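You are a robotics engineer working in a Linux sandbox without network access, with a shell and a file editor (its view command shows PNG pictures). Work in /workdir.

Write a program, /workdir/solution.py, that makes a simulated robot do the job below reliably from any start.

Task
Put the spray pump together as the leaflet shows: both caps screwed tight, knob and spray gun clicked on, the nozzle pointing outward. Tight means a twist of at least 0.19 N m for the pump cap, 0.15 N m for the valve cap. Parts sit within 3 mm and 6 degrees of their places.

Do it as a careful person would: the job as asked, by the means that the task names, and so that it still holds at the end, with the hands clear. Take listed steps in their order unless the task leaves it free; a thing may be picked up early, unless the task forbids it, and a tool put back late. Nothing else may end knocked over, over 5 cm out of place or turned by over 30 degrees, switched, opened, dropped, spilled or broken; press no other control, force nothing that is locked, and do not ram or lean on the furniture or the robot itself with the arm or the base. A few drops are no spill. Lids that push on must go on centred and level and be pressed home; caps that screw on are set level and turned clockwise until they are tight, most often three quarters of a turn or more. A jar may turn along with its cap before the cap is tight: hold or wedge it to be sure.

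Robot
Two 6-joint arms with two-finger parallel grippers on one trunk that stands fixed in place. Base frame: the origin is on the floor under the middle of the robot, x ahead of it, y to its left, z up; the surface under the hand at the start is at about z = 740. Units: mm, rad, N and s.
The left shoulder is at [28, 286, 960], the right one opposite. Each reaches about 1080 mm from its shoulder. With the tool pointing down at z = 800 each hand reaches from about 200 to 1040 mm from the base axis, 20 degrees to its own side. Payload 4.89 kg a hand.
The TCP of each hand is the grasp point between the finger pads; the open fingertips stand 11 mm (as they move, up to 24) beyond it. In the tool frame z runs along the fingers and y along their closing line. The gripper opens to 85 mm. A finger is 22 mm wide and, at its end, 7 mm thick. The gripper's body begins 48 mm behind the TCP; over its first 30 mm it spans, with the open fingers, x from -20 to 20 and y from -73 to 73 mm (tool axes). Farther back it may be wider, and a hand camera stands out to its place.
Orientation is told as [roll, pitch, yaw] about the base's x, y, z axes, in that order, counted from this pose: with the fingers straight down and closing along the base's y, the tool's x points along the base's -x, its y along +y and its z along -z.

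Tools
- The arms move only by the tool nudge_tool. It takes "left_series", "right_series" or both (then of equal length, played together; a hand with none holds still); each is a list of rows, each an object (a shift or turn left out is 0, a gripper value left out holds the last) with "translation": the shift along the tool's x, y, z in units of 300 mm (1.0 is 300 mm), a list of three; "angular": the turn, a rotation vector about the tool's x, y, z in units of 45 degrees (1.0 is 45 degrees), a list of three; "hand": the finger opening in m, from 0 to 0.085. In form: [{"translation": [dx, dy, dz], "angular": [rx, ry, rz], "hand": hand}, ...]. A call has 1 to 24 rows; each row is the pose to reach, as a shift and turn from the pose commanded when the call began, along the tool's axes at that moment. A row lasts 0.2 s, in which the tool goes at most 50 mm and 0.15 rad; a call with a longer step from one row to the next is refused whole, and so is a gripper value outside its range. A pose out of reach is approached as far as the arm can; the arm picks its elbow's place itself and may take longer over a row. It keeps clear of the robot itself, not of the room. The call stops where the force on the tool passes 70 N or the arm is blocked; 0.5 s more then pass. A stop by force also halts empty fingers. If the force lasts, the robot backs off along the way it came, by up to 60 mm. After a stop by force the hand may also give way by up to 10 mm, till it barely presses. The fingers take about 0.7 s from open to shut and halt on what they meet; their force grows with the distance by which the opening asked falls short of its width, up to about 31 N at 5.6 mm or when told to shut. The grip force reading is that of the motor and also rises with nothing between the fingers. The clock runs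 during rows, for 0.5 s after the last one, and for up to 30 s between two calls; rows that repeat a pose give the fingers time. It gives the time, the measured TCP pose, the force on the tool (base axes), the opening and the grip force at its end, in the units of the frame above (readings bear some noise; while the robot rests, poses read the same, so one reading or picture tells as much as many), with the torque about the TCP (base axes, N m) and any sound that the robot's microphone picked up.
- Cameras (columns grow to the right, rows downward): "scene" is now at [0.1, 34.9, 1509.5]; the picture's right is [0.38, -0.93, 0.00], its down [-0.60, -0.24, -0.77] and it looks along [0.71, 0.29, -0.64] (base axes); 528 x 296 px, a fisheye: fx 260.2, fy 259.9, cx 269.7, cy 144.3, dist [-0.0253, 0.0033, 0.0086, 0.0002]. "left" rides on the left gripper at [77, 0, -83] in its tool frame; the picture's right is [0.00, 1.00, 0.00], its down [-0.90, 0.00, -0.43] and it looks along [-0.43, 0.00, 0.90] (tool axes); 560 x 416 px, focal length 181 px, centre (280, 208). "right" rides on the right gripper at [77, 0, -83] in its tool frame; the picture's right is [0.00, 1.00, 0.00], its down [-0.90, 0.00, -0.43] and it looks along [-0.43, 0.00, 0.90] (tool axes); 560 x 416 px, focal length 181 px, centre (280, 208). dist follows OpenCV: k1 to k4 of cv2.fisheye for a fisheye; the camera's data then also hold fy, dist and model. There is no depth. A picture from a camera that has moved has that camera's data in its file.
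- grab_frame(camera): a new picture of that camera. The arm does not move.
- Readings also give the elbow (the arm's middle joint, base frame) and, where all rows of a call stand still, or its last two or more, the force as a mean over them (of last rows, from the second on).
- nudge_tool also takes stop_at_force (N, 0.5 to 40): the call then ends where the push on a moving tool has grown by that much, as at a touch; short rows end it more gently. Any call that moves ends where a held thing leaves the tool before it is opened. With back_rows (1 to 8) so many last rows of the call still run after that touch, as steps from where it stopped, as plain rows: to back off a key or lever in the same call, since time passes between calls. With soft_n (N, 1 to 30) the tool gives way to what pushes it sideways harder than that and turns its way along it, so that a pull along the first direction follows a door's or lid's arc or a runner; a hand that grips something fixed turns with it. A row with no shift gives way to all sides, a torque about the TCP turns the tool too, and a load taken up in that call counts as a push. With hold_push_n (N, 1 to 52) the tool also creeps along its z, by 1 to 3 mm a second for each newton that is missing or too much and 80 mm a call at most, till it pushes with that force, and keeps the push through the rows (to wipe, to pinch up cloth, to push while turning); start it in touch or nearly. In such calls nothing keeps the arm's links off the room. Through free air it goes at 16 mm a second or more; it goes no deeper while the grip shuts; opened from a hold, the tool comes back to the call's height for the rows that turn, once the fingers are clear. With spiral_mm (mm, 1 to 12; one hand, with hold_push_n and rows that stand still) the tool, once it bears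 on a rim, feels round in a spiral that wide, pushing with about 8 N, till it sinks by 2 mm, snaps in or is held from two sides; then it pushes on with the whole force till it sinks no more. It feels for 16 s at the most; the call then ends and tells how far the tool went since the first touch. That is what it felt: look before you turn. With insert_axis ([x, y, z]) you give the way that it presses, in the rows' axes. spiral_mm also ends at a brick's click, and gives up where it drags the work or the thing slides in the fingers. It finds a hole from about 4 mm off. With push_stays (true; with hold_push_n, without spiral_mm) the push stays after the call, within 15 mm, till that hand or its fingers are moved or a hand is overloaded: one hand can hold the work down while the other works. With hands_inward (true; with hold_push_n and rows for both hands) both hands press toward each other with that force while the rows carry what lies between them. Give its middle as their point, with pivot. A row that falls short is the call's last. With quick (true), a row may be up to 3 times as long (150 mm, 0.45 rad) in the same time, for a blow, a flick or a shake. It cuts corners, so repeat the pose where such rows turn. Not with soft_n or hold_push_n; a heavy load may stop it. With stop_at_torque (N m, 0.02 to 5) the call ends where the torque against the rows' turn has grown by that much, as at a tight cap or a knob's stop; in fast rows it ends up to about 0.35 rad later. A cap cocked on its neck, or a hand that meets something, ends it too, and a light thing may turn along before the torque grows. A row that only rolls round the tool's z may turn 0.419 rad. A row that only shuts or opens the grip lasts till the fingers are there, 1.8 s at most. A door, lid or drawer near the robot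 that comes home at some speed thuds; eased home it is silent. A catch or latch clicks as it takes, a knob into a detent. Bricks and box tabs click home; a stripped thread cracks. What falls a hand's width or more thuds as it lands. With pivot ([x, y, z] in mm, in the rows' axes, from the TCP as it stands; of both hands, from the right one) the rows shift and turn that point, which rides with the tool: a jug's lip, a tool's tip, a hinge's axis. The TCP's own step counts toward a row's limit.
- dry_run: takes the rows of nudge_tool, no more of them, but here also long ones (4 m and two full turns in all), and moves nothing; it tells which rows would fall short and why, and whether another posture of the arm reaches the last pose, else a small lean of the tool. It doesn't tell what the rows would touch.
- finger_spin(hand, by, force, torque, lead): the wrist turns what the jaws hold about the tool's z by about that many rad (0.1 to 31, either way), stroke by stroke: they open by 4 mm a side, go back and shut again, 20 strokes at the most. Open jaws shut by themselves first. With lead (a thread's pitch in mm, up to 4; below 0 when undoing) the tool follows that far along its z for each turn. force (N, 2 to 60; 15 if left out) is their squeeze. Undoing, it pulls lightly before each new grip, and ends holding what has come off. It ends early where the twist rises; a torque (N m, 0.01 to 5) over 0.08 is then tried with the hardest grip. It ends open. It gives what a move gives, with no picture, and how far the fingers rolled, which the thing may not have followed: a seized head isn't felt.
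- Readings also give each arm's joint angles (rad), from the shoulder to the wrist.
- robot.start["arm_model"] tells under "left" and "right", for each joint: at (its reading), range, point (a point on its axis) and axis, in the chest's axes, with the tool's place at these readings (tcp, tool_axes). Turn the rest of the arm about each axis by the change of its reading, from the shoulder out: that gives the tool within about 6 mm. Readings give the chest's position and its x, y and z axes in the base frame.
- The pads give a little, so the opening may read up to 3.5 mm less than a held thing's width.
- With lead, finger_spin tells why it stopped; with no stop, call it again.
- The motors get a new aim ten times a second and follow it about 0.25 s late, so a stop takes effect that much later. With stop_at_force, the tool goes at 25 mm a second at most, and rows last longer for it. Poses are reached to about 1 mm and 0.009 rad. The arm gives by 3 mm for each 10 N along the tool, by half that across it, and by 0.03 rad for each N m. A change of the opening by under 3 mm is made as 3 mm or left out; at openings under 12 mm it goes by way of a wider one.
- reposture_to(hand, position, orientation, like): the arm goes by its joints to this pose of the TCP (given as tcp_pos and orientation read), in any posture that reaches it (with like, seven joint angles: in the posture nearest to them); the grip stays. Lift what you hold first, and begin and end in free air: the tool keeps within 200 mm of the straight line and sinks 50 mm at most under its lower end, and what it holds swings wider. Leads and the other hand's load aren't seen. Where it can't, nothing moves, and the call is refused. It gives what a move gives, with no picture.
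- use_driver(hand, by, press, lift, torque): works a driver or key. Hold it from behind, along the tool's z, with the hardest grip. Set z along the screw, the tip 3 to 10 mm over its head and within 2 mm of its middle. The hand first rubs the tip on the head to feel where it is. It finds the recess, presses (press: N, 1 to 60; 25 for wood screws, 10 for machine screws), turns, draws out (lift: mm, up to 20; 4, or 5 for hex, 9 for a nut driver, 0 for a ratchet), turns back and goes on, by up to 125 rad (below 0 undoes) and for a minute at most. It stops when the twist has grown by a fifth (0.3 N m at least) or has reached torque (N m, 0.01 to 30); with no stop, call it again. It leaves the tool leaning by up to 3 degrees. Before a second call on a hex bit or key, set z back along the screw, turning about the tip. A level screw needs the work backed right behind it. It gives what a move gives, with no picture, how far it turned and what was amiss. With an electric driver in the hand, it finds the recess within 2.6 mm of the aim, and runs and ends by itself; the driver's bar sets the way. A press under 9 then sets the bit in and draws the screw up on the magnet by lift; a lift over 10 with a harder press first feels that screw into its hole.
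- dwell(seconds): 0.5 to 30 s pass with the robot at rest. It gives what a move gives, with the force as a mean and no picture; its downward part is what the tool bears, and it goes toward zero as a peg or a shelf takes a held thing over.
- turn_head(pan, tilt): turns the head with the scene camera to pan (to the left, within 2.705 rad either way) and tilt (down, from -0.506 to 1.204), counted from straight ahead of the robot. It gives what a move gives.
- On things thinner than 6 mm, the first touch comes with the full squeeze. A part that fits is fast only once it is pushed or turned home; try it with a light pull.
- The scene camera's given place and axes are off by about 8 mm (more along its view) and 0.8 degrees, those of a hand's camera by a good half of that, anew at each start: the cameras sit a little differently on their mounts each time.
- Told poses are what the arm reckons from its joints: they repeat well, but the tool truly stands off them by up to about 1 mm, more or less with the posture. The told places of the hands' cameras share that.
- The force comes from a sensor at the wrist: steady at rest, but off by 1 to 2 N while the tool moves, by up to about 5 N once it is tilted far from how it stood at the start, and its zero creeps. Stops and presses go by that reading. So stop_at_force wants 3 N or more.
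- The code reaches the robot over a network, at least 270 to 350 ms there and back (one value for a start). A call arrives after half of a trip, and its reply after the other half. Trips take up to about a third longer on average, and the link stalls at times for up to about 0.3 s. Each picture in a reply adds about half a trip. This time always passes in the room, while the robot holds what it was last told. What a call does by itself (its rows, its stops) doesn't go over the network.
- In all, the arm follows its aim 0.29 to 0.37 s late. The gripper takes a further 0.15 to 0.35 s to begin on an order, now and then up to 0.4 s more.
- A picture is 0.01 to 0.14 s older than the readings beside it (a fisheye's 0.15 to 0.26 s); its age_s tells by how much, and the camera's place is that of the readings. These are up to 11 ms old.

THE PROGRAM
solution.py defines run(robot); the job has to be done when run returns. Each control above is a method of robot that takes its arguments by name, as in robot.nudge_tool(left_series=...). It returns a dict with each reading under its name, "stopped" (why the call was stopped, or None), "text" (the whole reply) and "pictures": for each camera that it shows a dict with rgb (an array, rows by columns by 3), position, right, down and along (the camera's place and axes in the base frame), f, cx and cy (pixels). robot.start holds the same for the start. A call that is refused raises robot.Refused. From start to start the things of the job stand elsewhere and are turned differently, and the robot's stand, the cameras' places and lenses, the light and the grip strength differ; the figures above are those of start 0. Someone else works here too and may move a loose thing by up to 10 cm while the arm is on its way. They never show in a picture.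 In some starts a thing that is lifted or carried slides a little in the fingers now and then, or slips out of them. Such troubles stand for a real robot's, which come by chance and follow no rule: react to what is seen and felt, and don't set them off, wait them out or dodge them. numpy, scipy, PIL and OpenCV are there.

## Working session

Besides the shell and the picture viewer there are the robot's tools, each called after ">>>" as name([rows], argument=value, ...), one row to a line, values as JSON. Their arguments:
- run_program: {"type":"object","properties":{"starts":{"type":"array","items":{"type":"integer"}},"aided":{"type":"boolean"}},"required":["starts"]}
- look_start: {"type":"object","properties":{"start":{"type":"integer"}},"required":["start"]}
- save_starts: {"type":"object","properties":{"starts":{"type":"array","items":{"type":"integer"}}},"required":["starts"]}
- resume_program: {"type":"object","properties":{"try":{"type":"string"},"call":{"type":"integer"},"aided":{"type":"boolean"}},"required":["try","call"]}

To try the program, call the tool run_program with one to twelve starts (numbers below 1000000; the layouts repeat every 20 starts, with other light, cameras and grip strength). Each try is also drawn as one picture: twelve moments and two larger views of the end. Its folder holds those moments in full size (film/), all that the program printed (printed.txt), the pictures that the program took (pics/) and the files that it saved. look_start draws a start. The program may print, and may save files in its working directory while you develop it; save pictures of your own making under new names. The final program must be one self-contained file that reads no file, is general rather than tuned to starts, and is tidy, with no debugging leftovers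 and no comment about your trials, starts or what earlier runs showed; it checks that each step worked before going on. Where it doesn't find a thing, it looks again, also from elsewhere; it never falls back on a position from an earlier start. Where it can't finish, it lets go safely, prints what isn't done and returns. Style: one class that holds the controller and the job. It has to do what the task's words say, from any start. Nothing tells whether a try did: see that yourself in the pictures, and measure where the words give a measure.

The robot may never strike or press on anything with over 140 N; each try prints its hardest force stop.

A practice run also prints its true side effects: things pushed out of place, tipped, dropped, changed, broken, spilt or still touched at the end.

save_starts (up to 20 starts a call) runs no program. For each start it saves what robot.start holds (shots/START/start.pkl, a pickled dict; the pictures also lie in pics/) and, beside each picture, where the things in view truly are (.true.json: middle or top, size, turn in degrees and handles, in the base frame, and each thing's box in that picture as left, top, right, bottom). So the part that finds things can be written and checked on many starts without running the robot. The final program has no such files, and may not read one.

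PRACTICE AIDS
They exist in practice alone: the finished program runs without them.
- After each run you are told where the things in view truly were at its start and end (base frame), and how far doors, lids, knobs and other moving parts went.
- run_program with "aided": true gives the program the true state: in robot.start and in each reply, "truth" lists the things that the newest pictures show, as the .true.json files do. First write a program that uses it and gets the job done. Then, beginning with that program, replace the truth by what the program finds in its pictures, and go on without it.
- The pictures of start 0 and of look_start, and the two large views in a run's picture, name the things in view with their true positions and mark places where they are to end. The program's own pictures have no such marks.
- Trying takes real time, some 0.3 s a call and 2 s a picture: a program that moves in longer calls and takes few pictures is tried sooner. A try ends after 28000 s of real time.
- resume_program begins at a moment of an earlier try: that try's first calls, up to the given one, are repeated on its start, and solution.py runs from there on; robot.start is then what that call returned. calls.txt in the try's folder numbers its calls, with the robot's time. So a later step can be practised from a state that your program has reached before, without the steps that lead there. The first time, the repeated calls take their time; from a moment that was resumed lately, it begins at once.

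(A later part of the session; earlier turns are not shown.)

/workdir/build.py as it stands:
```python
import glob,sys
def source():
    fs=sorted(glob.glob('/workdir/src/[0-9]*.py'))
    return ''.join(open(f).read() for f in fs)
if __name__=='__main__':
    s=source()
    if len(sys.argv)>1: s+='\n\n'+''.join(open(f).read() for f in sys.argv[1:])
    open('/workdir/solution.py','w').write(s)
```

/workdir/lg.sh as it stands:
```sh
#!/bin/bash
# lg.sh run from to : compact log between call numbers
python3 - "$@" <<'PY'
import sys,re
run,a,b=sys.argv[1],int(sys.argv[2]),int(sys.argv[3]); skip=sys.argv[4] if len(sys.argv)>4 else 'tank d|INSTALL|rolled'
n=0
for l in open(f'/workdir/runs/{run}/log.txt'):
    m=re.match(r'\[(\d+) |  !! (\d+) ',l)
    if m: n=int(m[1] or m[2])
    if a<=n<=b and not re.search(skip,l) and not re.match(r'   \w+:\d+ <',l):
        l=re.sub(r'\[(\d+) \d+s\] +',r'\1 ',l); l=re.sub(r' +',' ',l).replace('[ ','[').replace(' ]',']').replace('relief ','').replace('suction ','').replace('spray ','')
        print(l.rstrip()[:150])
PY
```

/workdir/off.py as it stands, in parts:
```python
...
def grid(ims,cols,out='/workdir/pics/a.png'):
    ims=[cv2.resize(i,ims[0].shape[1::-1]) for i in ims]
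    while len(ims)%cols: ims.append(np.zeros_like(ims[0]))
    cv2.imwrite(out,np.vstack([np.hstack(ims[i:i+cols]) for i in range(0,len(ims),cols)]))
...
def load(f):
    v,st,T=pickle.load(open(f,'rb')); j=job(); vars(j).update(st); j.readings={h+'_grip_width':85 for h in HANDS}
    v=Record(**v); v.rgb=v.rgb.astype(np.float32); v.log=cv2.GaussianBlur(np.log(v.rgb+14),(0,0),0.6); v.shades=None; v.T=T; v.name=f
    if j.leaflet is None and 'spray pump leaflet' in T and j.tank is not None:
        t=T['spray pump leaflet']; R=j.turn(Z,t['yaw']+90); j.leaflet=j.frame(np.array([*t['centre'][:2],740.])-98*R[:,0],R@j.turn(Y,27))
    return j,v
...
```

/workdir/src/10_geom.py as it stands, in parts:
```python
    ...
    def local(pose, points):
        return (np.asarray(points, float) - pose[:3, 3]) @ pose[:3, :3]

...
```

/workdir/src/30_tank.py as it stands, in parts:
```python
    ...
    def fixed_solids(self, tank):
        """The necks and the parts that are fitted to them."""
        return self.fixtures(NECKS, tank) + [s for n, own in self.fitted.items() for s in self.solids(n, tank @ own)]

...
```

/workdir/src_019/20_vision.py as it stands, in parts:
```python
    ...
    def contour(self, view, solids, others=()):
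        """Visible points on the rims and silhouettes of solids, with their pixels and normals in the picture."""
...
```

>>> run_program(starts=[100,101,102,103,104,105,106,107,108,109,110,111], aided=false)

```text
start 100: the program ran to its end; ended at 1009 s after 402 calls; force stops 0; side effects: none; picture: runs/019_start100/film.png
truly, at the start (base frame, mm): neck gasket middle [530.0, 279.0, 758.0], turned 153.0 degrees; pump barrel middle [628.0, 155.0, 806.0], turned 177.0 degrees; pump piston middle [745.0, 310.0, 819.0], turned -90.0 degrees; suction tube middle [745.0, -180.0, 820.0], turned -90.0 degrees; relief valve middle [721.0, -226.0, 767.0], turned -7.0 degrees; pump cap middle [792.0, 94.0, 772.0], turned 125.0 degrees; pump knob middle [580.0, -336.0, 769.0], turned 14.0 degrees; spray gun middle [568.0, -183.0, 764.0], turned 166.0 degrees; valve cap middle [561.0, -62.0, 766.0], turned 6.0 degrees; pump tank middle [685.0, 20.0, 820.0], turned -90.0 degrees; spray pump board middle [665.0, 20.0, 776.0], turned -90.0 degrees
truly, at the end (base frame, mm): pump piston middle [685.0, 19.0, 867.0], turned -111.0 degrees; pump cap middle [685.0, 19.0, 888.0], turned -138.0 degrees; pump knob middle [685.0, 19.0, 938.0], turned 42.0 degrees; spray gun middle [682.0, -65.0, 899.0], turned -91.0 degrees; valve cap middle [687.0, 85.0, 884.0], turned -35.0 degrees
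truly, parts that move: teal card box right side turns from 90 (shut) to 0 (open) degrees: 0 at the start, 0 to 0 on the way, 0 at the end
relief valve: it slipped out of the fingers
The spray pump is put together.

start 101: the program ran to its end; ended at 1066 s after 412 calls; force stops 0; side effects: none; picture: runs/019_start101/film.png
truly, at the start (base frame, mm): neck gasket middle [397.0, 12.0, 758.0], turned -149.0 degrees; pump barrel middle [367.0, 434.0, 806.0], turned 5.0 degrees; pump piston middle [595.0, 410.0, 819.0], turned -90.0 degrees; suction tube middle [595.0, -80.0, 820.0], turned -90.0 degrees; relief valve middle [530.0, -115.0, 767.0], turned 102.0 degrees; pump cap middle [379.0, 289.0, 772.0], turned 69.0 degrees; pump knob middle [434.0, -212.0, 769.0], turned -145.0 degrees; spray gun middle [509.0, -243.0, 764.0], turned -66.0 degrees; valve cap middle [429.0, -49.0, 766.0], turned -179.0 degrees; pump tank middle [535.0, 120.0, 820.0], turned -90.0 degrees; spray pump leaflet middle [836.0, 165.0, 873.0], turned -91.0 degrees; spray pump board middle [515.0, 120.0, 776.0], turned -90.0 degrees
truly, at the end (base frame, mm): pump piston middle [536.0, 119.0, 867.0], turned -121.0 degrees; pump cap middle [535.0, 119.0, 888.0], turned 40.0 degrees; pump knob middle [535.0, 119.0, 938.0], turned -126.0 degrees; spray gun middle [533.0, 34.0, 899.0], turned -90.0 degrees; valve cap middle [537.0, 185.0, 884.0], turned -163.0 degrees
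spray gun: it slipped out of the fingers
The spray pump is put together.

start 102: the program ran to its end; ended at 958 s after 360 calls; force stops 0; side effects: none; picture: runs/019_start102/film.png
truly, at the start (base frame, mm): neck gasket middle [460.0, 177.0, 758.0], turned -81.0 degrees; pump barrel middle [458.0, -49.0, 806.0], turned -73.0 degrees; pump piston middle [645.0, 260.0, 819.0], turned -90.0 degrees; suction tube middle [645.0, -230.0, 820.0], turned -90.0 degrees; relief valve middle [632.0, -344.0, 767.0], turned -176.0 degrees; pump cap middle [431.0, 58.0, 772.0], turned -133.0 degrees; pump knob middle [620.0, -289.0, 769.0], turned -98.0 degrees; spray gun middle [695.0, -376.0, 764.0], turned 45.0 degrees; valve cap middle [451.0, -167.0, 766.0], turned -99.0 degrees; pump tank middle [585.0, -30.0, 820.0], turned -90.0 degrees; spray pump board middle [565.0, -30.0, 776.0], turned -90.0 degrees; spray pump leaflet middle [887.0, -56.0, 873.0], turned -85.0 degrees
truly, at the end (base frame, mm): pump piston middle [585.0, -30.0, 867.0], turned -123.0 degrees; pump cap middle [585.0, -30.0, 888.0], turned -164.0 degrees; pump knob middle [585.0, -30.0, 938.0], turned -90.0 degrees; spray gun middle [582.0, -114.0, 899.0], turned -90.0 degrees; valve cap middle [588.0, 36.0, 884.0], turned -102.0 degrees
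The spray pump is put together.

start 103: the program ran to its end; ended at 2635 s after 866 calls; force stops 0; side effects: none; picture: runs/019_start103/film.png
truly, at the start (base frame, mm): neck gasket middle [512.0, 217.0, 758.0], turned -98.0 degrees; pump barrel middle [729.0, 274.0, 806.0], turned -158.0 degrees; pump piston middle [695.0, 410.0, 819.0], turned -90.0 degrees; suction tube middle [695.0, -80.0, 820.0], turned -90.0 degrees; relief valve middle [592.0, -249.0, 767.0], turned -75.0 degrees; pump cap middle [527.0, 449.0, 772.0], turned 16.0 degrees; pump knob middle [592.0, -116.0, 769.0], turned -88.0 degrees; spray gun middle [680.0, -218.0, 764.0], turned 12.0 degrees; valve cap middle [647.0, -21.0, 766.0], turned -179.0 degrees; pump tank middle [635.0, 120.0, 820.0], turned -90.0 degrees; spray pump board middle [615.0, 120.0, 776.0], turned -90.0 degrees
truly, at the end (base frame, mm): suction tube middle [636.0, 139.0, 850.0], turned -68.0 degrees; pump cap middle [655.0, 207.0, 899.0], turned -42.0 degrees; pump knob middle [663.0, 210.0, 947.0], turned -78.0 degrees; spray gun middle [637.0, 40.0, 782.0], turned -74.0 degrees; valve cap middle [665.0, 271.0, 889.0], turned 102.0 degrees; pump tank middle [645.0, 203.0, 831.0], turned -99.0 degrees
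spray gun: the other hand missed it
spray gun: it was not found
spray gun: it was not found
spray gun: it was not found
spray gun: it was not found
spray gun: it was not found
spray gun: it did not click
spray gun: there is no room to grasp it
Not done: spray gun

start 104: the program ran to its end; ended at 969 s after 361 calls; force stops 0; side effects: none; picture: runs/019_start104/film.png
truly, at the start (base frame, mm): neck gasket middle [546.0, 415.0, 758.0], turned -10.0 degrees; pump barrel middle [351.0, 347.0, 806.0], turned 99.0 degrees; pump piston middle [545.0, 360.0, 819.0], turned -90.0 degrees; suction tube middle [545.0, -130.0, 820.0], turned -90.0 degrees; relief valve middle [377.0, -160.0, 767.0], turned 122.0 degrees; pump cap middle [382.0, 437.0, 772.0], turned -10.0 degrees; pump knob middle [384.0, -218.0, 769.0], turned 95.0 degrees; spray gun middle [447.0, -269.0, 764.0], turned -105.0 degrees; valve cap middle [617.0, -241.0, 766.0], turned -73.0 degrees; spray pump leaflet middle [798.0, 142.0, 873.0], turned -95.0 degrees; pump tank middle [485.0, 70.0, 820.0], turned -90.0 degrees
truly, at the end (base frame, mm): pump piston middle [486.0, 69.0, 867.0], turned -128.0 degrees; pump cap middle [486.0, 69.0, 888.0], turned -71.0 degrees; pump knob middle [486.0, 69.0, 938.0], turned 112.0 degrees; spray gun middle [483.0, -15.0, 899.0], turned -91.0 degrees; valve cap middle [488.0, 135.0, 884.0], turned -58.0 degrees
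The spray pump is put together.

start 105: the program ran to its end; ended at 952 s after 369 calls; force stops 0; side effects: none; picture: runs/019_start105/film.png
truly, at the start (base frame, mm): neck gasket middle [660.0, 300.0, 758.0], turned -173.0 degrees; pump barrel middle [761.0, 417.0, 806.0], turned -67.0 degrees; pump piston middle [695.0, 360.0, 819.0], turned -90.0 degrees; suction tube middle [695.0, -130.0, 820.0], turned -90.0 degrees; relief valve middle [627.0, -141.0, 767.0], turned -19.0 degrees; pump cap middle [482.0, 74.0, 772.0], turned -18.0 degrees; pump knob middle [606.0, -248.0, 769.0], turned -32.0 degrees; spray gun middle [712.0, -205.0, 764.0], turned 99.0 degrees; valve cap middle [486.0, -167.0, 766.0], turned 142.0 degrees; pump tank middle [635.0, 70.0, 820.0], turned -90.0 degrees; spray pump board middle [615.0, 70.0, 776.0], turned -90.0 degrees
truly, at the end (base frame, mm): pump piston middle [636.0, 69.0, 867.0], turned -111.0 degrees; pump cap middle [635.0, 69.0, 888.0], turned -20.0 degrees; pump knob middle [636.0, 69.0, 938.0], turned -4.0 degrees; spray gun middle [631.0, -15.0, 899.0], turned -92.0 degrees; valve cap middle [638.0, 135.0, 884.0], turned 135.0 degrees
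The spray pump is put together.

start 106: the program ran to its end; ended at 1055 s after 401 calls; force stops 0; side effects: none; picture: runs/019_start106/film.png
truly, at the start (base frame, mm): neck gasket middle [469.0, 275.0, 758.0], turned 117.0 degrees; pump barrel middle [508.0, 80.0, 806.0], turned 70.0 degrees; pump piston middle [695.0, 360.0, 819.0], turned -90.0 degrees; suction tube middle [695.0, -130.0, 820.0], turned -90.0 degrees; relief valve middle [753.0, -250.0, 767.0], turned 120.0 degrees; pump cap middle [472.0, 183.0, 772.0], turned 27.0 degrees; pump knob middle [520.0, -222.0, 769.0], turned -34.0 degrees; spray gun middle [671.0, -267.0, 764.0], turned 74.0 degrees; valve cap middle [494.0, -25.0, 766.0], turned -81.0 degrees; pump tank middle [635.0, 70.0, 820.0], turned -90.0 degrees; spray pump leaflet middle [892.0, 163.0, 873.0], turned -91.0 degrees; spray pump board middle [615.0, 70.0, 776.0], turned -90.0 degrees
truly, at the end (base frame, mm): pump piston middle [636.0, 70.0, 867.0], turned 136.0 degrees; pump cap middle [635.0, 70.0, 888.0], turned 8.0 degrees; pump knob middle [636.0, 70.0, 938.0], turned -13.0 degrees; spray gun middle [632.0, -14.0, 899.0], turned -90.0 degrees; valve cap middle [638.0, 136.0, 884.0], turned -96.0 degrees
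piston: it slipped out of the fingers
The spray pump is put together.

start 107: the program ran to its end; ended at 989 s after 391 calls; force stops 0; side effects: none; picture: runs/019_start107/film.png
truly, at the start (base frame, mm): neck gasket middle [735.0, 110.0, 758.0], turned 16.0 degrees; pump barrel middle [595.0, 508.0, 806.0], turned -5.0 degrees; pump piston middle [695.0, 410.0, 819.0], turned -90.0 degrees; suction tube middle [695.0, -80.0, 820.0], turned -90.0 degrees; relief valve middle [592.0, -125.0, 767.0], turned 166.0 degrees; pump cap middle [483.0, 473.0, 772.0], turned 102.0 degrees; pump knob middle [592.0, -177.0, 769.0], turned 150.0 degrees; spray gun middle [766.0, -156.0, 764.0], turned -63.0 degrees; valve cap middle [680.0, -39.0, 766.0], turned 2.0 degrees; pump tank middle [635.0, 120.0, 820.0], turned -90.0 degrees; spray pump leaflet middle [932.0, 235.0, 873.0], turned -79.0 degrees; spray pump board middle [615.0, 120.0, 776.0], turned -90.0 degrees
truly, at the end (base frame, mm): pump piston middle [635.0, 119.0, 867.0], turned -121.0 degrees; pump cap middle [635.0, 119.0, 888.0], turned 42.0 degrees; pump knob middle [635.0, 119.0, 938.0], turned 168.0 degrees; spray gun middle [633.0, 35.0, 899.0], turned -91.0 degrees; valve cap middle [638.0, 185.0, 884.0], turned -51.0 degrees
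gasket: it slipped out of the fingers
The spray pump is put together.

start 108: the program ran to its end; ended at 938 s after 371 calls; force stops 0; side effects: none; picture: runs/019_start108/film.png
truly, at the start (base frame, mm): neck gasket middle [612.0, 296.0, 758.0], turned -16.0 degrees; pump barrel middle [766.0, 63.0, 806.0], turned -44.0 degrees; pump piston middle [695.0, 310.0, 819.0], turned -90.0 degrees; suction tube middle [695.0, -180.0, 820.0], turned -90.0 degrees; relief valve middle [721.0, -274.0, 767.0], turned 111.0 degrees; pump cap middle [639.0, 202.0, 772.0], turned -132.0 degrees; pump knob middle [529.0, -254.0, 769.0], turned 142.0 degrees; spray gun middle [627.0, -247.0, 764.0], turned 12.0 degrees; valve cap middle [519.0, -164.0, 766.0], turned 66.0 degrees; pump tank middle [635.0, 20.0, 820.0], turned -90.0 degrees; spray pump board middle [615.0, 20.0, 776.0], turned -90.0 degrees
truly, at the end (base frame, mm): pump piston middle [634.0, 20.0, 867.0], turned -113.0 degrees; pump cap middle [635.0, 20.0, 888.0], turned -134.0 degrees; pump knob middle [634.0, 20.0, 938.0], turned 172.0 degrees; spray gun middle [632.0, -64.0, 899.0], turned -90.0 degrees; valve cap middle [637.0, 86.0, 884.0], turned 61.0 degrees
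The spray pump is put together.

start 109: the program ran to its end; ended at 875 s after 356 calls; force stops 0; side effects: none; picture: runs/019_start109/film.png
truly, at the start (base frame, mm): neck gasket middle [760.0, 76.0, 758.0], turned -136.0 degrees; pump barrel middle [472.0, 22.0, 806.0], turned 131.0 degrees; pump piston middle [695.0, 260.0, 819.0], turned -90.0 degrees; suction tube middle [695.0, -230.0, 820.0], turned -90.0 degrees; relief valve middle [733.0, -369.0, 767.0], turned 154.0 degrees; pump cap middle [589.0, 327.0, 772.0], turned -147.0 degrees; pump knob middle [615.0, -267.0, 769.0], turned 76.0 degrees; spray gun middle [631.0, -365.0, 764.0], turned -121.0 degrees; valve cap middle [480.0, -346.0, 766.0], turned -59.0 degrees; pump tank middle [635.0, -30.0, 820.0], turned -90.0 degrees; spray pump board middle [615.0, -30.0, 776.0], turned -90.0 degrees
truly, at the end (base frame, mm): pump piston middle [635.0, -31.0, 867.0], turned -121.0 degrees; pump cap middle [635.0, -31.0, 888.0], turned 173.0 degrees; pump knob middle [635.0, -31.0, 938.0], turned 95.0 degrees; spray gun middle [632.0, -115.0, 899.0], turned -91.0 degrees; valve cap middle [638.0, 35.0, 884.0], turned -34.0 degrees
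The spray pump is put together.

start 110: the program ran to its end; ended at 901 s after 364 calls; force stops 0; side effects: none; picture: runs/019_start110/film.png
truly, at the start (base frame, mm): neck gasket middle [365.0, 81.0, 758.0], turned -109.0 degrees; pump barrel middle [605.0, 99.0, 806.0], turned -42.0 degrees; pump piston middle [545.0, 360.0, 819.0], turned -90.0 degrees; suction tube middle [545.0, -130.0, 820.0], turned -90.0 degrees; relief valve middle [469.0, -293.0, 767.0], turned 22.0 degrees; pump cap middle [351.0, 201.0, 772.0], turned -91.0 degrees; pump knob middle [425.0, -204.0, 769.0], turned 78.0 degrees; spray gun middle [557.0, -265.0, 764.0], turned 95.0 degrees; valve cap middle [600.0, -34.0, 766.0], turned 8.0 degrees; pump tank middle [485.0, 70.0, 820.0], turned -90.0 degrees; spray pump board middle [465.0, 70.0, 776.0], turned -90.0 degrees
truly, at the end (base frame, mm): pump piston middle [485.0, 69.0, 867.0], turned -131.0 degrees; pump cap middle [485.0, 69.0, 888.0], turned -112.0 degrees; pump knob middle [485.0, 69.0, 938.0], turned 117.0 degrees; spray gun middle [482.0, -15.0, 899.0], turned -91.0 degrees; valve cap middle [488.0, 135.0, 884.0], turned 13.0 degrees
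The spray pump is put together.

start 111: the program ran to its end; ended at 924 s after 355 calls; force stops 0; side effects: none; picture: runs/019_start111/film.png
truly, at the start (base frame, mm): neck gasket middle [432.0, 136.0, 758.0], turned 115.0 degrees; pump barrel middle [630.0, 457.0, 806.0], turned -165.0 degrees; pump piston middle [645.0, 360.0, 819.0], turned -90.0 degrees; suction tube middle [645.0, -130.0, 820.0], turned -90.0 degrees; relief valve middle [556.0, -244.0, 767.0], turned 88.0 degrees; pump cap middle [451.0, 310.0, 772.0], turned -86.0 degrees; pump knob middle [587.0, -169.0, 769.0], turned -141.0 degrees; spray gun middle [663.0, -179.0, 764.0], turned 16.0 degrees; valve cap middle [488.0, -27.0, 766.0], turned 134.0 degrees; pump tank middle [585.0, 70.0, 820.0], turned -90.0 degrees; spray pump board middle [565.0, 70.0, 776.0], turned -90.0 degrees
truly, at the end (base frame, mm): pump piston middle [585.0, 69.0, 867.0], turned -111.0 degrees; pump cap middle [585.0, 69.0, 888.0], turned -116.0 degrees; pump knob middle [585.0, 69.0, 938.0], turned -91.0 degrees; spray gun middle [581.0, -15.0, 899.0], turned -92.0 degrees; valve cap middle [588.0, 135.0, 884.0], turned 89.0 degrees
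The spray pump is put together.
```

```bash
cd /workdir; ./lg.sh 019_start103 290 900 'tank d|rolled' | head -230
```

```text
293 take knob right w 41.2 [0.1 0. 36.2]
296 held knob [-0.1 -0.5 -0.1]
298 feel True foot [0.7 0.3 170.6] F [0.5, -0.3, 2.0] None
 !! 299 846.2 heard: snap
300 press 22 {} [1.6 0.7 168.9] F [0.2, -0.2, 4.8]
305 touch [0. 0.6 12.] F [0.7, 0.0, 1.5]
305 rise 0.0 knob
310 inspect knob [0.9 -0.2 169.] None 0.51 0.25
310 INSTALL tube
310 plan tube right top 0 yaw 15 [0.5 0.2 -0.] room 25.0 open 32.8
312 search tube 2 merit 0.63 0.64 0.62 [68.3 -195.9 0.4] 9.0s
314 search tube 3 merit 0.66 0.69 0.62 [69.5 -196.4 0.5] 10.1s
318 take tube right w 12.4 [0.6 -0. 147.9]
321 held tube [0.9 0.3 0.3]
326 feel True foot [-0.9 -65.8 14.3] F [1.0, -0.9, 1.5] None
331 touch [0.1 -0.2 11.7] F [0.5, -0.4, 2.1]
331 rise -0.3 tube
336 inspect tube [-0.1 -66.7 14.] None 0.47 0.19
336 INSTALL gun
336 plan gun right foot 90 yaw -79 [1.8 0.4 -0.] room 25.0 open 49.6
344 take gun right w 30.4 [14. 0. 11.4]
344 handover [-29.9 -291.8 92.] cost 0.8 0 [0. 0. 53.2] giver [45. -0. 0.] 96 taker [-45. -0. 0.] 24 0.4s
348 held gun [-0.2 -0.2 -1.]
352 held gun SLID [-2.4 -0.1 7.8]
354 touch [-3.9 44.4 13.] F [-1.3, 0.1, 0.6]
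PRINT gun: the other hand missed it
358 SETDOWN gun foot
364 feel True foot [-10.3 -356. 12.] F [1.3, -0.4, 0.3] None
366 INSTALL gun
366 plan gun right foot 90 yaw 91 [1.6 0. -0.] room 25.0 open 49.6
369 search gun 1 merit 0.51 0.47 0.56 [-15.5 -360.5 10.1] 1.6s
371 GONE gun
371 search gun 1 merit 0.30 0.33 0.28 [-20. -275.6 16.5] 1.4s
371 search gun 1 merit 0.30 0.33 0.28 [-20. -275.6 16.5] 1.4s
371 REPLAN gun 2
376 search gun 2 merit 0.56 0.48 0.66 [-17. -360.9 10.] 4.8s
376 search gun 2 merit 0.56 0.48 0.66 [-17. -360.9 10.] 4.4s
376 plan gun right None 0 yaw -2 [2.9 -0.1 0.] room 25.0 open 81
378 search gun 3 merit 0.45 0.48 0.42 [-22.9 -364.3 15.9] 7.8s
380 search gun 4 merit 0.50 0.44 0.56 [-16.6 -361.3 12.1] 9.3s
380 REPLAN gun 2
380 plan gun right None 96 yaw 89 [-0.9 0. 0.] room 25.0 open 49.6
383 search gun 5 merit 0.50 0.44 0.56 [-16.6 -361.3 12.1] 10.2s
385 search gun 5 merit 0.46 0.44 0.49 [-17.8 -362. 12.6] 9.5s
385 REPLAN gun 2
390 search gun 2 merit 0.45 0.46 0.45 [-15.4 -271.4 16.2] 4.5s
390 search gun 2 merit 0.45 0.46 0.45 [-15.4 -271.4 16.2] 4.4s
390 plan gun right foot -90 yaw 86 [1. -0.1 0.] room 25.0 open 49.6
392 search gun 3 merit 0.48 0.46 0.49 [-15.5 -273.4 18.6] 5.9s
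394 search gun 4 merit 0.43 0.44 0.43 [-15.2 -273.2 17.7] 7.6s
394 REPLAN gun 2
399 search gun 2 merit 0.40 0.48 0.47 [-21. -363.4 15.5] 3.3s
399 search gun 2 merit 0.40 0.48 0.47 [-21. -363.4 15.5] 3.3s
416 search gun 10 merit 0.37 0.50 0.41 [-23.6 -363.4 16.4] 13.4s
416 search gun 10 merit 0.37 0.50 0.41 [-23.6 -363.4 16.4] 13.0s
433 search gun 8 merit 0.42 0.54 0.47 [-22.8 -362.5 16.1] 14.1s
433 search gun 8 merit 0.42 0.54 0.47 [-22.8 -362.5 16.1] 13.3s
454 search gun 10 merit 0.34 0.45 0.38 [-28.4 -360.2 15.4] 16.5s
454 search gun 10 merit 0.34 0.45 0.38 [-28.4 -360.2 15.4] 15.9s
PRINT gun: it was not found
454 INSTALL gun
459 search gun 2 merit 0.47 0.47 0.47 [-22. -363.9 15.8] 3.4s
459 search gun 2 merit 0.47 0.47 0.47 [-22. -363.9 15.8] 3.2s
459 plan gun right foot 90 yaw 82 [0.2 -0. 0.] room 25.0 open 49.6
461 search gun 3 merit 0.47 0.48 0.46 [-20.6 -363.7 14.7] 5.1s
463 GONE gun
463 search gun 1 merit 0.40 0.36 0.44 [-20.2 -362.9 15.5] 1.3s
463 search gun 1 merit 0.40 0.36 0.44 [-20.2 -362.9 15.5] 1.3s
463 REPLAN gun 2
468 search gun 2 merit 0.49 0.47 0.51 [-22.3 -364.3 15.3] 4.1s
468 search gun 2 merit 0.49 0.47 0.51 [-22.3 -364.3 15.3] 3.8s
468 plan gun right foot 90 yaw 82 [2. -0.3 0.] room 25.0 open 49.6
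470 search gun 3 merit 0.49 0.47 0.52 [-15.7 -272.9 17.8] 5.9s
472 search gun 4 merit 0.44 0.43 0.45 [-13.8 -273.7 16.2] 6.5s
472 REPLAN gun 2
472 plan gun right foot -90 yaw 84 [4.8 -0.5 0.] room 25.0 open 49.6
475 search gun 5 merit 0.43 0.43 0.43 [-14.7 -273.3 16.6] 8.2s
477 GONE gun
477 search gun 1 merit 0.46 0.43 0.50 [-14.8 -363. 12.6] 1.2s
477 search gun 1 merit 0.46 0.43 0.50 [-14.8 -363. 12.6] 1.2s
477 REPLAN gun 2
477 plan gun right foot 90 yaw 90 [3.9 0. -0.] room 25.0 open 49.6
480 search gun 2 merit 0.47 0.47 0.48 [-15. -363.3 11.6] 2.7s
482 GONE gun
482 search gun 1 merit 0.34 0.35 0.34 [-14.8 -276.9 16.4] 1.1s
482 search gun 1 merit 0.34 0.35 0.34 [-14.8 -276.9 16.4] 1.1s
482 REPLAN gun 2
487 search gun 2 merit 0.53 0.49 0.58 [-18.1 -362.6 12.] 4.1s
487 search gun 2 merit 0.53 0.49 0.58 [-18.1 -362.6 12.] 3.9s
487 plan gun right foot 90 yaw 87 [6.2 -0.4 0.] room 25.0 open 49.6
489 search gun 3 merit 0.48 0.47 0.49 [-15.2 -273. 18.] 5.1s
491 search gun 4 merit 0.43 0.43 0.43 [-13.5 -273.7 16.] 6.5s
491 REPLAN gun 2
491 plan gun right foot -90 yaw 83 [4.6 -0.5 0.] room 25.0 open 49.6
494 search gun 5 merit 0.45 0.43 0.47 [-15.1 -363.1 11.9] 7.6s
496 search gun 5 merit 0.41 0.41 0.41 [-14.4 -274.5 18.1] 7.2s
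496 REPLAN gun 2
501 search gun 2 merit 0.47 0.47 0.48 [-22.9 -364.2 15.7] 3.8s
501 search gun 2 merit 0.47 0.47 0.48 [-22.9 -364.2 15.7] 3.6s
501 plan gun right foot 90 yaw 82 [-0. 0. 0.] room 25.0 open 49.6
503 search gun 3 merit 0.49 0.49 0.48 [-20.6 -363.4 15.] 5.0s
505 GONE gun
505 search gun 1 merit 0.40 0.37 0.43 [-21.3 -362.8 14.5] 1.1s
505 search gun 1 merit 0.40 0.37 0.43 [-21.3 -362.8 14.5] 1.2s
505 REPLAN gun 2
510 search gun 2 merit 0.52 0.47 0.58 [-15.5 -362. 11.6] 3.5s
510 search gun 2 merit 0.52 0.47 0.58 [-15.5 -362. 11.6] 3.4s
510 plan gun right foot 90 yaw 91 [6.9 0.2 -0.] room 25.0 open 49.6
512 search gun 3 merit 0.44 0.46 0.43 [-24.4 -364.7 15.6] 4.9s
514 search gun 4 merit 0.47 0.44 0.50 [-16.1 -361.3 12.3] 5.8s
514 REPLAN gun 2
519 search gun 2 merit 0.38 0.46 0.46 [-15.9 -271.5 16.1] 4.1s
519 search gun 2 merit 0.38 0.46 0.46 [-15.9 -271.5 16.1] 3.9s
536 search gun 10 merit 0.36 0.48 0.40 [-24.5 -361.8 14.1] 12.1s
536 search gun 10 merit 0.36 0.48 0.40 [-24.5 -361.8 14.1] 11.9s
553 search gun 8 merit 0.42 0.54 0.47 [-23. -362.8 16.] 13.1s
553 search gun 8 merit 0.42 0.54 0.47 [-23. -362.8 16.] 13.6s
574 search gun 10 merit 0.26 0.62 0.66 [-15.3 -360.5 7.] 15.9s
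574 search gun 10 merit 0.26 0.62 0.66 [-15.3 -360.5 7.] 15.1s
PRINT gun: it was not found
574 INSTALL gun
579 search gun 2 merit 0.50 0.48 0.52 [-21.4 -363.7 14.5] 3.9s
579 search gun 2 merit 0.50 0.48 0.52 [-21.4 -363.7 14.5] 3.9s
579 plan gun right foot 90 yaw 83 [3.3 -0.4 0.] room 25.0 open 49.6
581 search gun 3 merit 0.47 0.47 0.48 [-15.9 -272.8 18.4] 5.3s
583 search gun 4 merit 0.49 0.46 0.53 [-18. -362.5 10.6] 6.7s
583 REPLAN gun 2
588 search gun 2 merit 0.49 0.46 0.52 [-15.5 -272.9 18.1] 3.8s
588 search gun 2 merit 0.49 0.46 0.52 [-15.5 -272.9 18.1] 3.6s
588 plan gun right foot -90 yaw 86 [5.7 -0.4 0.] room 25.0 open 49.6
590 search gun 3 merit 0.45 0.47 0.44 [-16.6 -273.6 18.2] 6.2s
592 search gun 4 merit 0.42 0.43 0.41 [-16.1 -273.5 17.4] 6.8s
592 REPLAN gun 2
597 search gun 2 merit 0.41 0.44 0.55 [-16.3 -360.1 14.7] 3.3s
597 search gun 2 merit 0.41 0.44 0.55 [-16.3 -360.1 14.7] 3.2s
614 search gun 10 merit 0.37 0.50 0.41 [-23.5 -363.4 17.2] 13.1s
614 search gun 10 merit 0.37 0.50 0.41 [-23.5 -363.4 17.2] 11.8s
631 search gun 8 merit 0.42 0.54 0.46 [-22.2 -362.5 15.6] 13.7s
631 search gun 8 merit 0.42 0.54 0.46 [-22.2 -362.5 15.6] 13.2s
652 search gun 10 merit 0.31 0.44 0.34 [-22.5 -363.4 16.9] 15.6s
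652 search gun 10 merit 0.31 0.44 0.34 [-22.5 -363.4 16.9] 15.3s
PRINT gun: it was not found
652 INSTALL gun
657 search gun 2 merit 0.50 0.49 0.50 [-21.2 -363.6 15.7] 3.8s
657 search gun 2 merit 0.50 0.49 0.50 [-21.2 -363.6 15.7] 3.8s
657 plan gun right foot 90 yaw 83 [1. -0.1 0.] room 25.0 open 49.6
659 search gun 3 merit 0.50 0.47 0.53 [-16.6 -361.1 12.2] 5.6s
661 GONE gun
661 search gun 1 merit 0.39 0.38 0.40 [-19.4 -363.3 15.3] 1.2s
661 search gun 1 merit 0.39 0.38 0.40 [-19.4 -363.3 15.3] 1.2s
661 REPLAN gun 2
666 search gun 2 merit 0.52 0.47 0.58 [-15.8 -361.9 11.] 4.2s
666 search gun 2 merit 0.52 0.47 0.58 [-15.8 -361.9 11.] 4.2s
666 plan gun right foot 90 yaw 90 [6.9 0. -0.] room 25.0 open 49.6
668 search gun 3 merit 0.29 0.52 0.67 [-15.2 -360.7 4.5] 6.3s
670 search gun 4 merit 0.48 0.44 0.52 [-14. -361.2 10.4] 7.0s
670 REPLAN gun 2
675 search gun 2 merit 0.43 0.47 0.54 [-16.1 -361.9 12.4] 4.1s
675 search gun 2 merit 0.43 0.47 0.54 [-16.1 -361.9 12.4] 4.4s
692 search gun 10 merit 0.39 0.52 0.42 [-24.6 -363.3 15.1] 15.2s
692 search gun 10 merit 0.39 0.52 0.42 [-24.6 -363.3 15.1] 14.3s
709 search gun 8 merit 0.41 0.55 0.44 [-23. -364.1 14.] 15.4s
709 search gun 8 merit 0.41 0.55 0.44 [-23. -364.1 14.] 15.6s
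730 search gun 10 merit 0.34 0.44 0.40 [-29.3 -360.1 15.4] 17.5s
730 search gun 10 merit 0.34 0.44 0.40 [-29.3 -360.1 15.4] 16.6s
PRINT gun: it was not found
730 INSTALL gun
735 search gun 2 merit 0.48 0.46 0.51 [-15. -272.7 18.] 3.4s
735 search gun 2 merit 0.48 0.46 0.51 [-15. -272.7 18.] 3.4s
735 plan gun right foot -90 yaw 86 [5.7 -0.4 0.] room 25.0 open 49.6
737 search gun 3 merit 0.50 0.47 0.52 [-15.7 -362.7 11.4] 5.0s
739 search gun 4 merit 0.46 0.44 0.47 [-14.8 -362.9 12.] 5.6s
739 REPLAN gun 2
744 search gun 2 merit 0.50 0.49 0.50 [-21.3 -363.3 14.9] 3.6s
744 search gun 2 merit 0.50 0.49 0.50 [-21.3 -363.3 14.9] 3.4s
744 plan gun right foot 90 yaw 84 [2.7 -0.3 0.] room 25.0 open 49.6
746 search gun 3 merit 0.47 0.48 0.45 [-21.9 -363.6 14.8] 5.4s
748 search gun 4 merit 0.48 0.47 0.49 [-18.8 -362.9 11.9] 6.2s
748 REPLAN gun 2
753 search gun 2 merit 0.43 0.49 0.53 [-18.9 -363.1 13.] 4.1s
753 search gun 2 merit 0.43 0.49 0.53 [-18.9 -363.1 13.] 4.5s
770 search gun 10 merit 0.38 0.52 0.41 [-25. -363.5 15.1] 13.3s
770 search gun 10 merit 0.38 0.52 0.41 [-25. -363.5 15.1] 12.2s
787 search gun 8 merit 0.38 0.51 0.42 [-25.4 -363.5 15.1] 15.9s
787 search gun 8 merit 0.38 0.51 0.42 [-25.4 -363.5 15.1] 14.2s
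808 search gun 10 merit 0.32 0.47 0.34 [-21.7 -363.7 15.9] 15.8s
808 search gun 10 merit 0.32 0.47 0.34 [-21.7 -363.7 15.9] 15.9s
PRINT gun: it was not found
808 INSTALL gun
813 search gun 2 merit 0.54 0.50 0.59 [-18.3 -362.3 11.5] 3.4s
813 search gun 2 merit 0.54 0.50 0.59 [-18.3 -362.3 11.5] 3.3s
813 plan gun right foot 90 yaw 87 [6.7 -0.3 0.] room 25.0 open 49.6
815 search gun 3 merit 0.54 0.49 0.59 [-16.8 -361.4 10.2] 5.0s
817 search gun 4 merit 0.46 0.43 0.50 [-17. -361.7 14.1] 6.0s
820 GONE gun
821 plan gun right foot -90 yaw -93 [3.1 -0.2 0.] room 25.0 open 49.6
825 search gun 1 merit 0.47 0.47 0.46 [-26.3 -362.6 16.7] 1.5s
825 REPLAN gun 1
825 plan gun right foot -90 yaw -100 [-1.3 0.2 0.] room 25.0 open 49.6
827 search gun 2 merit 0.48 0.47 0.49 [-24.1 -362.9 16.9] 3.0s
827 REPLAN gun 1
827 plan gun right foot -90 yaw -95 [1.5 -0.1 0.] room 25.0 open 49.6
829 search gun 3 merit 0.48 0.47 0.48 [-24.3 -363. 17.1] 4.6s
831 search gun 4 merit 0.47 0.48 0.46 [-23.9 -362.9 18.1] 6.0s
835 take gun right w 30.4 [-12.4 0. 11.9]
835 handover [-30. -290.4 92.9] cost 0.7 0 [0. 0. 53.2] giver [44.9 0. -0.] -84 taker [-44.9 -0. 0.] 24 0.2s
838 held gun [-0.3 0.4 -0.5]
842 held gun SLID [-4.5 -0.3 14.6]
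845 take gun left w 30.8 [-0.7 0. 54.]
851 held gun [0.1 0.5 -1.4]
855 feel False foot [-0.7 -66.1 112.2] F [-0.3, 0.3, 0.5] None
857 press 22 {} [-0.6 -66.2 93.3] F [-0.6, 0.1, 0.2]
859 press 32 {} [-0.7 -66. 69.9] F [-0.7, 0.4, 0.3]
861 press 42 {} [-0.7 -65.9 45.3] F [-0.6, 0.0, 0.5]
PRINT gun: it did not click
864 INSTALL gun
866 NOROOM gun
PRINT gun: there is no room to grasp it
PRINT Not done: gun
866 END
```

View /workdir/runs/019_start103/film.png

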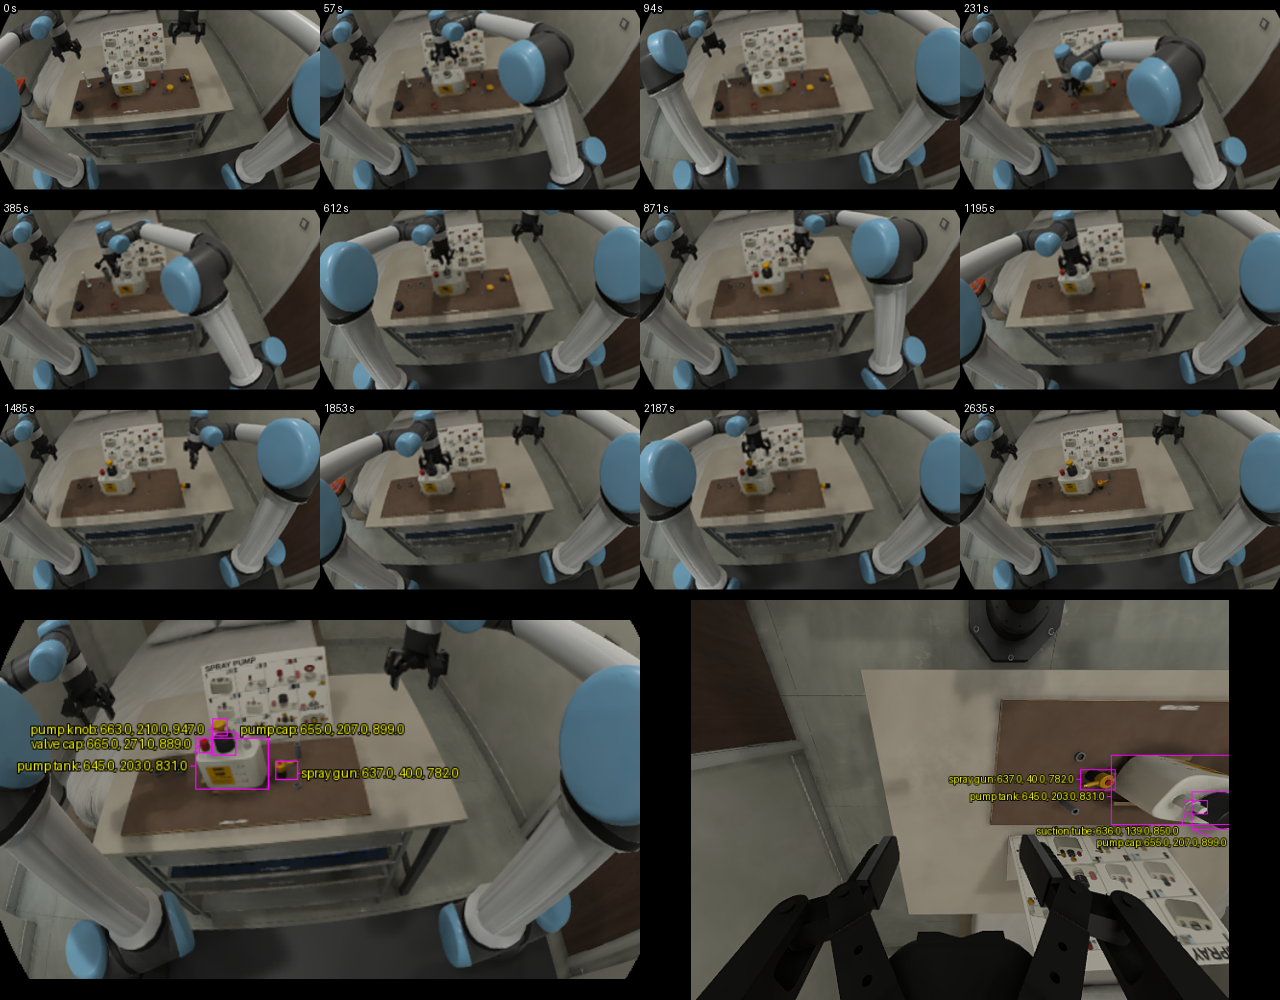

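```bash
cd /workdir; cat v10.py; cat off.py; ls runs/019_start103 | head -20; ls runs/019_start103/pics | wc -l; sed -n 340,460p runs/019_start103/calls.txt | cut -c1-150; grep -n '!!' runs/019_start103/log.txt | grep -v rolled | tail
```

```text
from off import *
import sys
run,n=sys.argv[1],sys.argv[2]; ims=[]
for k in sys.argv[3:]:
    f=glob.glob(f'runs/{run}/{int(k):04d}_*.pkl')
    if not f: continue
    j,v=load(f[0]); t=v.T[TN[n]]
    d=np.linalg.norm(t['centre']-v.camera[:3,3]); im=crop(j,v,t['centre'],int(181*max(60,PARTS[n].length*0.8)/d),4); im=cv2.resize(im,(320,320),interpolation=cv2.INTER_AREA)
    cv2.putText(im,f"{k} t{t['tilt']} y{t['yaw']:.0f} {d:.0f}",(2,12),0,0.45,(0,255,255),1); ims.append(im)
grid(ims,min(4,len(ims)))
import build,pickle,glob,time,numpy as np,cv2,os
np.set_printoptions(precision=2,suppress=True,linewidth=170)
exec(compile(build.source(),'src','exec'),globals())
def job():
    j=PumpAssembly.__new__(PumpAssembly); j.mount={h:np.eye(4) for h in HANDS}; j.tank=None; j.leaflet=None; j.sightings={}; j.disturbed=set(); j.loose={}; j.fitted={}; j.doubtful=set(); j.held=None; j.misses=[]; j.felt={}; j.engaged=set(); j.white={h:None for h in HANDS}; return j
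def oldviews(j,pat):
    out=[]
    for f in sorted(glob.glob(pat)):
        p,pose,r,T=pickle.load(open(f,'rb')); h=os.path.basename(f).split('_')[1]
        v=j.make_view(h,p,j.frame(*pose),r[h+'_grip_width']); v.T=T; v.name=f; out.append(v)
    return out
def draw(j,v,solids,half=60,sc=4,others=(),text=''):
    _,uv,_=j.contour(v,solids,others)
    c=j.project(v,np.mean([j.place(s[2],[0,0,s[0][:,1].mean()]) for s in solids],0)).round().astype(int).clip(0,[559,415])
    im=cv2.copyMakeBorder(v.rgb[...,::-1].astype(np.uint8),300,300,300,300,0)[c[1]+300-half:c[1]+300+half,c[0]+300-half:c[0]+300+half]
    im=cv2.resize(im,None,fx=sc,fy=sc,interpolation=cv2.INTER_CUBIC); im=(255*(im/255.)**0.7).astype(np.uint8)
    for u in (uv-c+half+.5)*sc-.5: cv2.circle(im,(int(u[0]*16),int(u[1]*16)),14,(0,255,0),-1,cv2.LINE_AA,4)
    im=cv2.rotate(im,cv2.ROTATE_180); cv2.putText(im,text,(3,14),0,0.45,(0,255,255),1); return im
def grid(ims,cols,out='/workdir/pics/a.png'):
    ims=[cv2.resize(i,ims[0].shape[1::-1]) for i in ims]
    while len(ims)%cols: ims.append(np.zeros_like(ims[0]))
    cv2.imwrite(out,np.vstack([np.hstack(ims[i:i+cols]) for i in range(0,len(ims),cols)]))
def yaw(T): return np.degrees(np.arctan2(T[1,0],T[0,0]))
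def six(T): return np.r_[T[:3,3],Rotation.from_matrix(T[:3,:3]).as_rotvec(degrees=True)]
TN={'relief valve':'relief valve','valve cap':'valve cap','gasket':'neck gasket','barrel':'pump barrel','piston':'pump piston','pump cap':'pump cap','knob':'pump knob','suction tube':'suction tube','spray gun':'spray gun'}
def truepose(j,n,T):
    t=T[TN[n]]; c=np.array(t['centre'],float)
    if n=='spray gun':
        a=np.radians(t['yaw']); x=np.array([np.cos(a),np.sin(a),0]); z=np.array([np.sin(a),-np.cos(a),0]); R=np.array([x,np.cross(z,x),z]).T@j.turn(Z,-12)
        p=c-18.5*x-30.5*z; p[2]=752+15.5; return j.frame(p,R)
    if t['tilt']>3: return None
    return j.frame([c[0],c[1],t['foot_top_z'][0]])
def caljob(s):
    j=job(); j.mount,j.tank=pickle.load(open('/workdir/cal9.pkl','rb'))[s]; return j
def load(f):
    v,st,T=pickle.load(open(f,'rb')); j=job(); vars(j).update(st); j.readings={h+'_grip_width':85 for h in HANDS}
    v=Record(**v); v.rgb=v.rgb.astype(np.float32); v.log=cv2.GaussianBlur(np.log(v.rgb+14),(0,0),0.6); v.shades=None; v.T=T; v.name=f
    if j.leaflet is None and 'spray pump leaflet' in T and j.tank is not None:
        t=T['spray pump leaflet']; R=j.turn(Z,t['yaw']+90); j.leaflet=j.frame(np.array([*t['centre'][:2],740.])-98*R[:,0],R@j.turn(Y,27))
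    return j,v
def loadall(run,pat):
    r=[load(f) for f in sorted(glob.glob(f'/workdir/runs/{run}/{pat}.pkl'))]
    j=r[-1][0]
    for _,v in r: v.camera=v.told@j.mount[v.hand]
    return j,[v for _,v in r]
def crop(j,v,p,half=40,sc=5,img=None):
    c=j.project(v,np.array(p,float)).round().astype(int).clip(0,[559,415])
    im=v.rgb[...,::-1].astype(np.uint8) if img is None else np.dstack([np.uint8(img*255)]*3) if img.ndim==2 else np.uint8(img*255)
    im=cv2.copyMakeBorder(im,300,300,300,300,0)[c[1]+300-half:c[1]+300+half,c[0]+300-half:c[0]+300+half]
    im=cv2.resize(im,None,fx=sc,fy=sc,interpolation=cv2.INTER_CUBIC)
    if img is None: im=(255*(im/255.)**0.7).astype(np.uint8)
    return cv2.rotate(im,cv2.ROTATE_180)
0003_calibrate.pkl
0005_calibrate.pkl
0007_calibrate.pkl
0009_calibrate.pkl
0011_calibrate.pkl
0013_calibrate.pkl
0020_calibrate.pkl
0022_calibrate.pkl
0024_calibrate.pkl
0026_calibrate.pkl
0028_calibrate.pkl
0030_calibrate.pkl
0036_look_from.pkl
0038_look_from.pkl
0040_look_from.pkl
0042_look_from.pkl
0045_look_from.pkl
0047_look_from.pkl
0049_look_from.pkl
0051_look_from.pkl
598
340 946.0 s grab_frame
341 948.0 s nudge_tool
342 950.8 s nudge_tool
343 951.1 s grab_frame
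344 953.6 s nudge_tool
345 955.9 s nudge_tool
346 959.7 s nudge_tool
347 963.2 s nudge_tool
348 963.6 s grab_frame
349 968.1 s nudge_tool
350 969.5 s nudge_tool
351 971.7 s nudge_tool
352 972.0 s grab_frame
353 975.2 s nudge_tool
354 976.5 s nudge_tool
355 977.7 s nudge_tool
356 980.5 s nudge_tool
357 982.2 s nudge_tool
358 984.7 s nudge_tool
359 986.6 s nudge_tool
360 988.0 s nudge_tool
361 991.6 s nudge_tool
362 993.9 s nudge_tool
363 995.7 s nudge_tool
364 998.6 s nudge_tool
365 1000.2 s nudge_tool
366 1002.0 s nudge_tool
367 1004.1 s nudge_tool
368 1006.4 s nudge_tool
369 1006.7 s grab_frame
370 1011.4 s nudge_tool
371 1011.7 s grab_frame
372 1016.9 s nudge_tool
373 1020.6 s nudge_tool
374 1021.0 s grab_frame
375 1023.0 s nudge_tool
376 1023.3 s grab_frame
377 1035.3 s nudge_tool
378 1035.7 s grab_frame
379 1046.6 s nudge_tool
380 1046.9 s grab_frame
381 1059.7 s nudge_tool
382 1063.5 s nudge_tool
383 1063.8 s grab_frame
384 1077.1 s nudge_tool
385 1077.4 s grab_frame
386 1089.5 s nudge_tool
387 1093.0 s nudge_tool
388 1093.4 s grab_frame
389 1095.4 s nudge_tool
390 1095.7 s grab_frame
391 1108.5 s nudge_tool
392 1108.8 s grab_frame
393 1117.6 s nudge_tool
394 1117.9 s grab_frame
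395 1128.0 s nudge_tool
396 1131.6 s nudge_tool
397 1131.9 s grab_frame
398 1134.0 s nudge_tool
399 1134.3 s grab_frame
400 1143.1 s nudge_tool
401 1143.5 s grab_frame
402 1145.9 s nudge_tool
403 1146.2 s grab_frame
404 1148.4 s nudge_tool
405 1148.8 s grab_frame
406 1151.4 s nudge_tool
407 1151.7 s grab_frame
408 1155.0 s nudge_tool
409 1157.7 s nudge_tool
410 1158.0 s grab_frame
411 1160.4 s nudge_tool
412 1160.7 s grab_frame
413 1163.0 s nudge_tool
414 1163.3 s grab_frame
415 1165.9 s nudge_tool
416 1166.2 s grab_frame
417 1195.1 s nudge_tool
418 1195.5 s grab_frame
419 1197.9 s nudge_tool
420 1198.2 s grab_frame
421 1200.8 s nudge_tool
422 1201.2 s grab_frame
423 1204.0 s nudge_tool
424 1204.3 s grab_frame
425 1207.2 s nudge_tool
426 1210.2 s nudge_tool
427 1210.6 s grab_frame
428 1213.0 s nudge_tool
429 1213.3 s grab_frame
430 1216.0 s nudge_tool
431 1216.3 s grab_frame
432 1219.1 s nudge_tool
433 1219.5 s grab_frame
434 1249.3 s nudge_tool
435 1249.6 s grab_frame
436 1251.8 s nudge_tool
437 1252.2 s grab_frame
438 1254.8 s nudge_tool
439 1255.1 s grab_frame
440 1257.8 s nudge_tool
441 1258.1 s grab_frame
442 1261.3 s nudge_tool
443 1261.7 s grab_frame
444 1265.1 s nudge_tool
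445 1268.2 s nudge_tool
446 1268.5 s grab_frame
447 1270.7 s nudge_tool
448 1271.1 s grab_frame
449 1273.7 s nudge_tool
450 1274.0 s grab_frame
451 1276.5 s nudge_tool
452 1276.8 s grab_frame
453 1280.0 s nudge_tool
454 1280.4 s grab_frame
455 1313.7 s nudge_tool
456 1315.6 s nudge_tool
457 1315.9 s grab_frame
458 1318.1 s nudge_tool
459 1318.4 s grab_frame
460 1328.7 s nudge_tool
35:  !! 84 262.6 the right tool went since the first touch: [-1.1, -1.2, -0.3]
54:  !! 129 421.2 the twist at the wrist rose to the torque asked for
126:  !! 268 780.9 the twist at the wrist rose to the torque asked for
141:  !! 299 846.2 heard: snap
```

```bash
cd /workdir; cat > v11.py <<'EOF'
from off import *
import sys
run=sys.argv[1]; ims=[]
for k in sys.argv[2:]:
    f=glob.glob(f'runs/{run}/{int(k):04d}_*.pkl')
    if not f: continue
    j,v=load(f[0]); im=(255*(v.rgb[...,::-1]/255.)**0.7).astype(np.uint8).copy()
    _,uv,_=j.contour(v,j.fixed_solids(j.tank))
    for u in uv: cv2.circle(im,(int(u[0]*16),int(u[1]*16)),8,(0,255,0),-1,cv2.LINE_AA,4)
    im=cv2.rotate(im,cv2.ROTATE_180)
    cv2.putText(im,f"{k} {v.hand} {j.local(j.tank,v.tool[:3,3]).round()}",(2,14),0,0.5,(0,255,255),1); ims.append(cv2.resize(im,(420,312),interpolation=cv2.INTER_AREA))
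grid(ims,min(3,len(ims)))
EOF
python3 v11.py 019_start103 401 410 416 418 420 422 424 427 429 431 433 435
```

```text
(no output)
```

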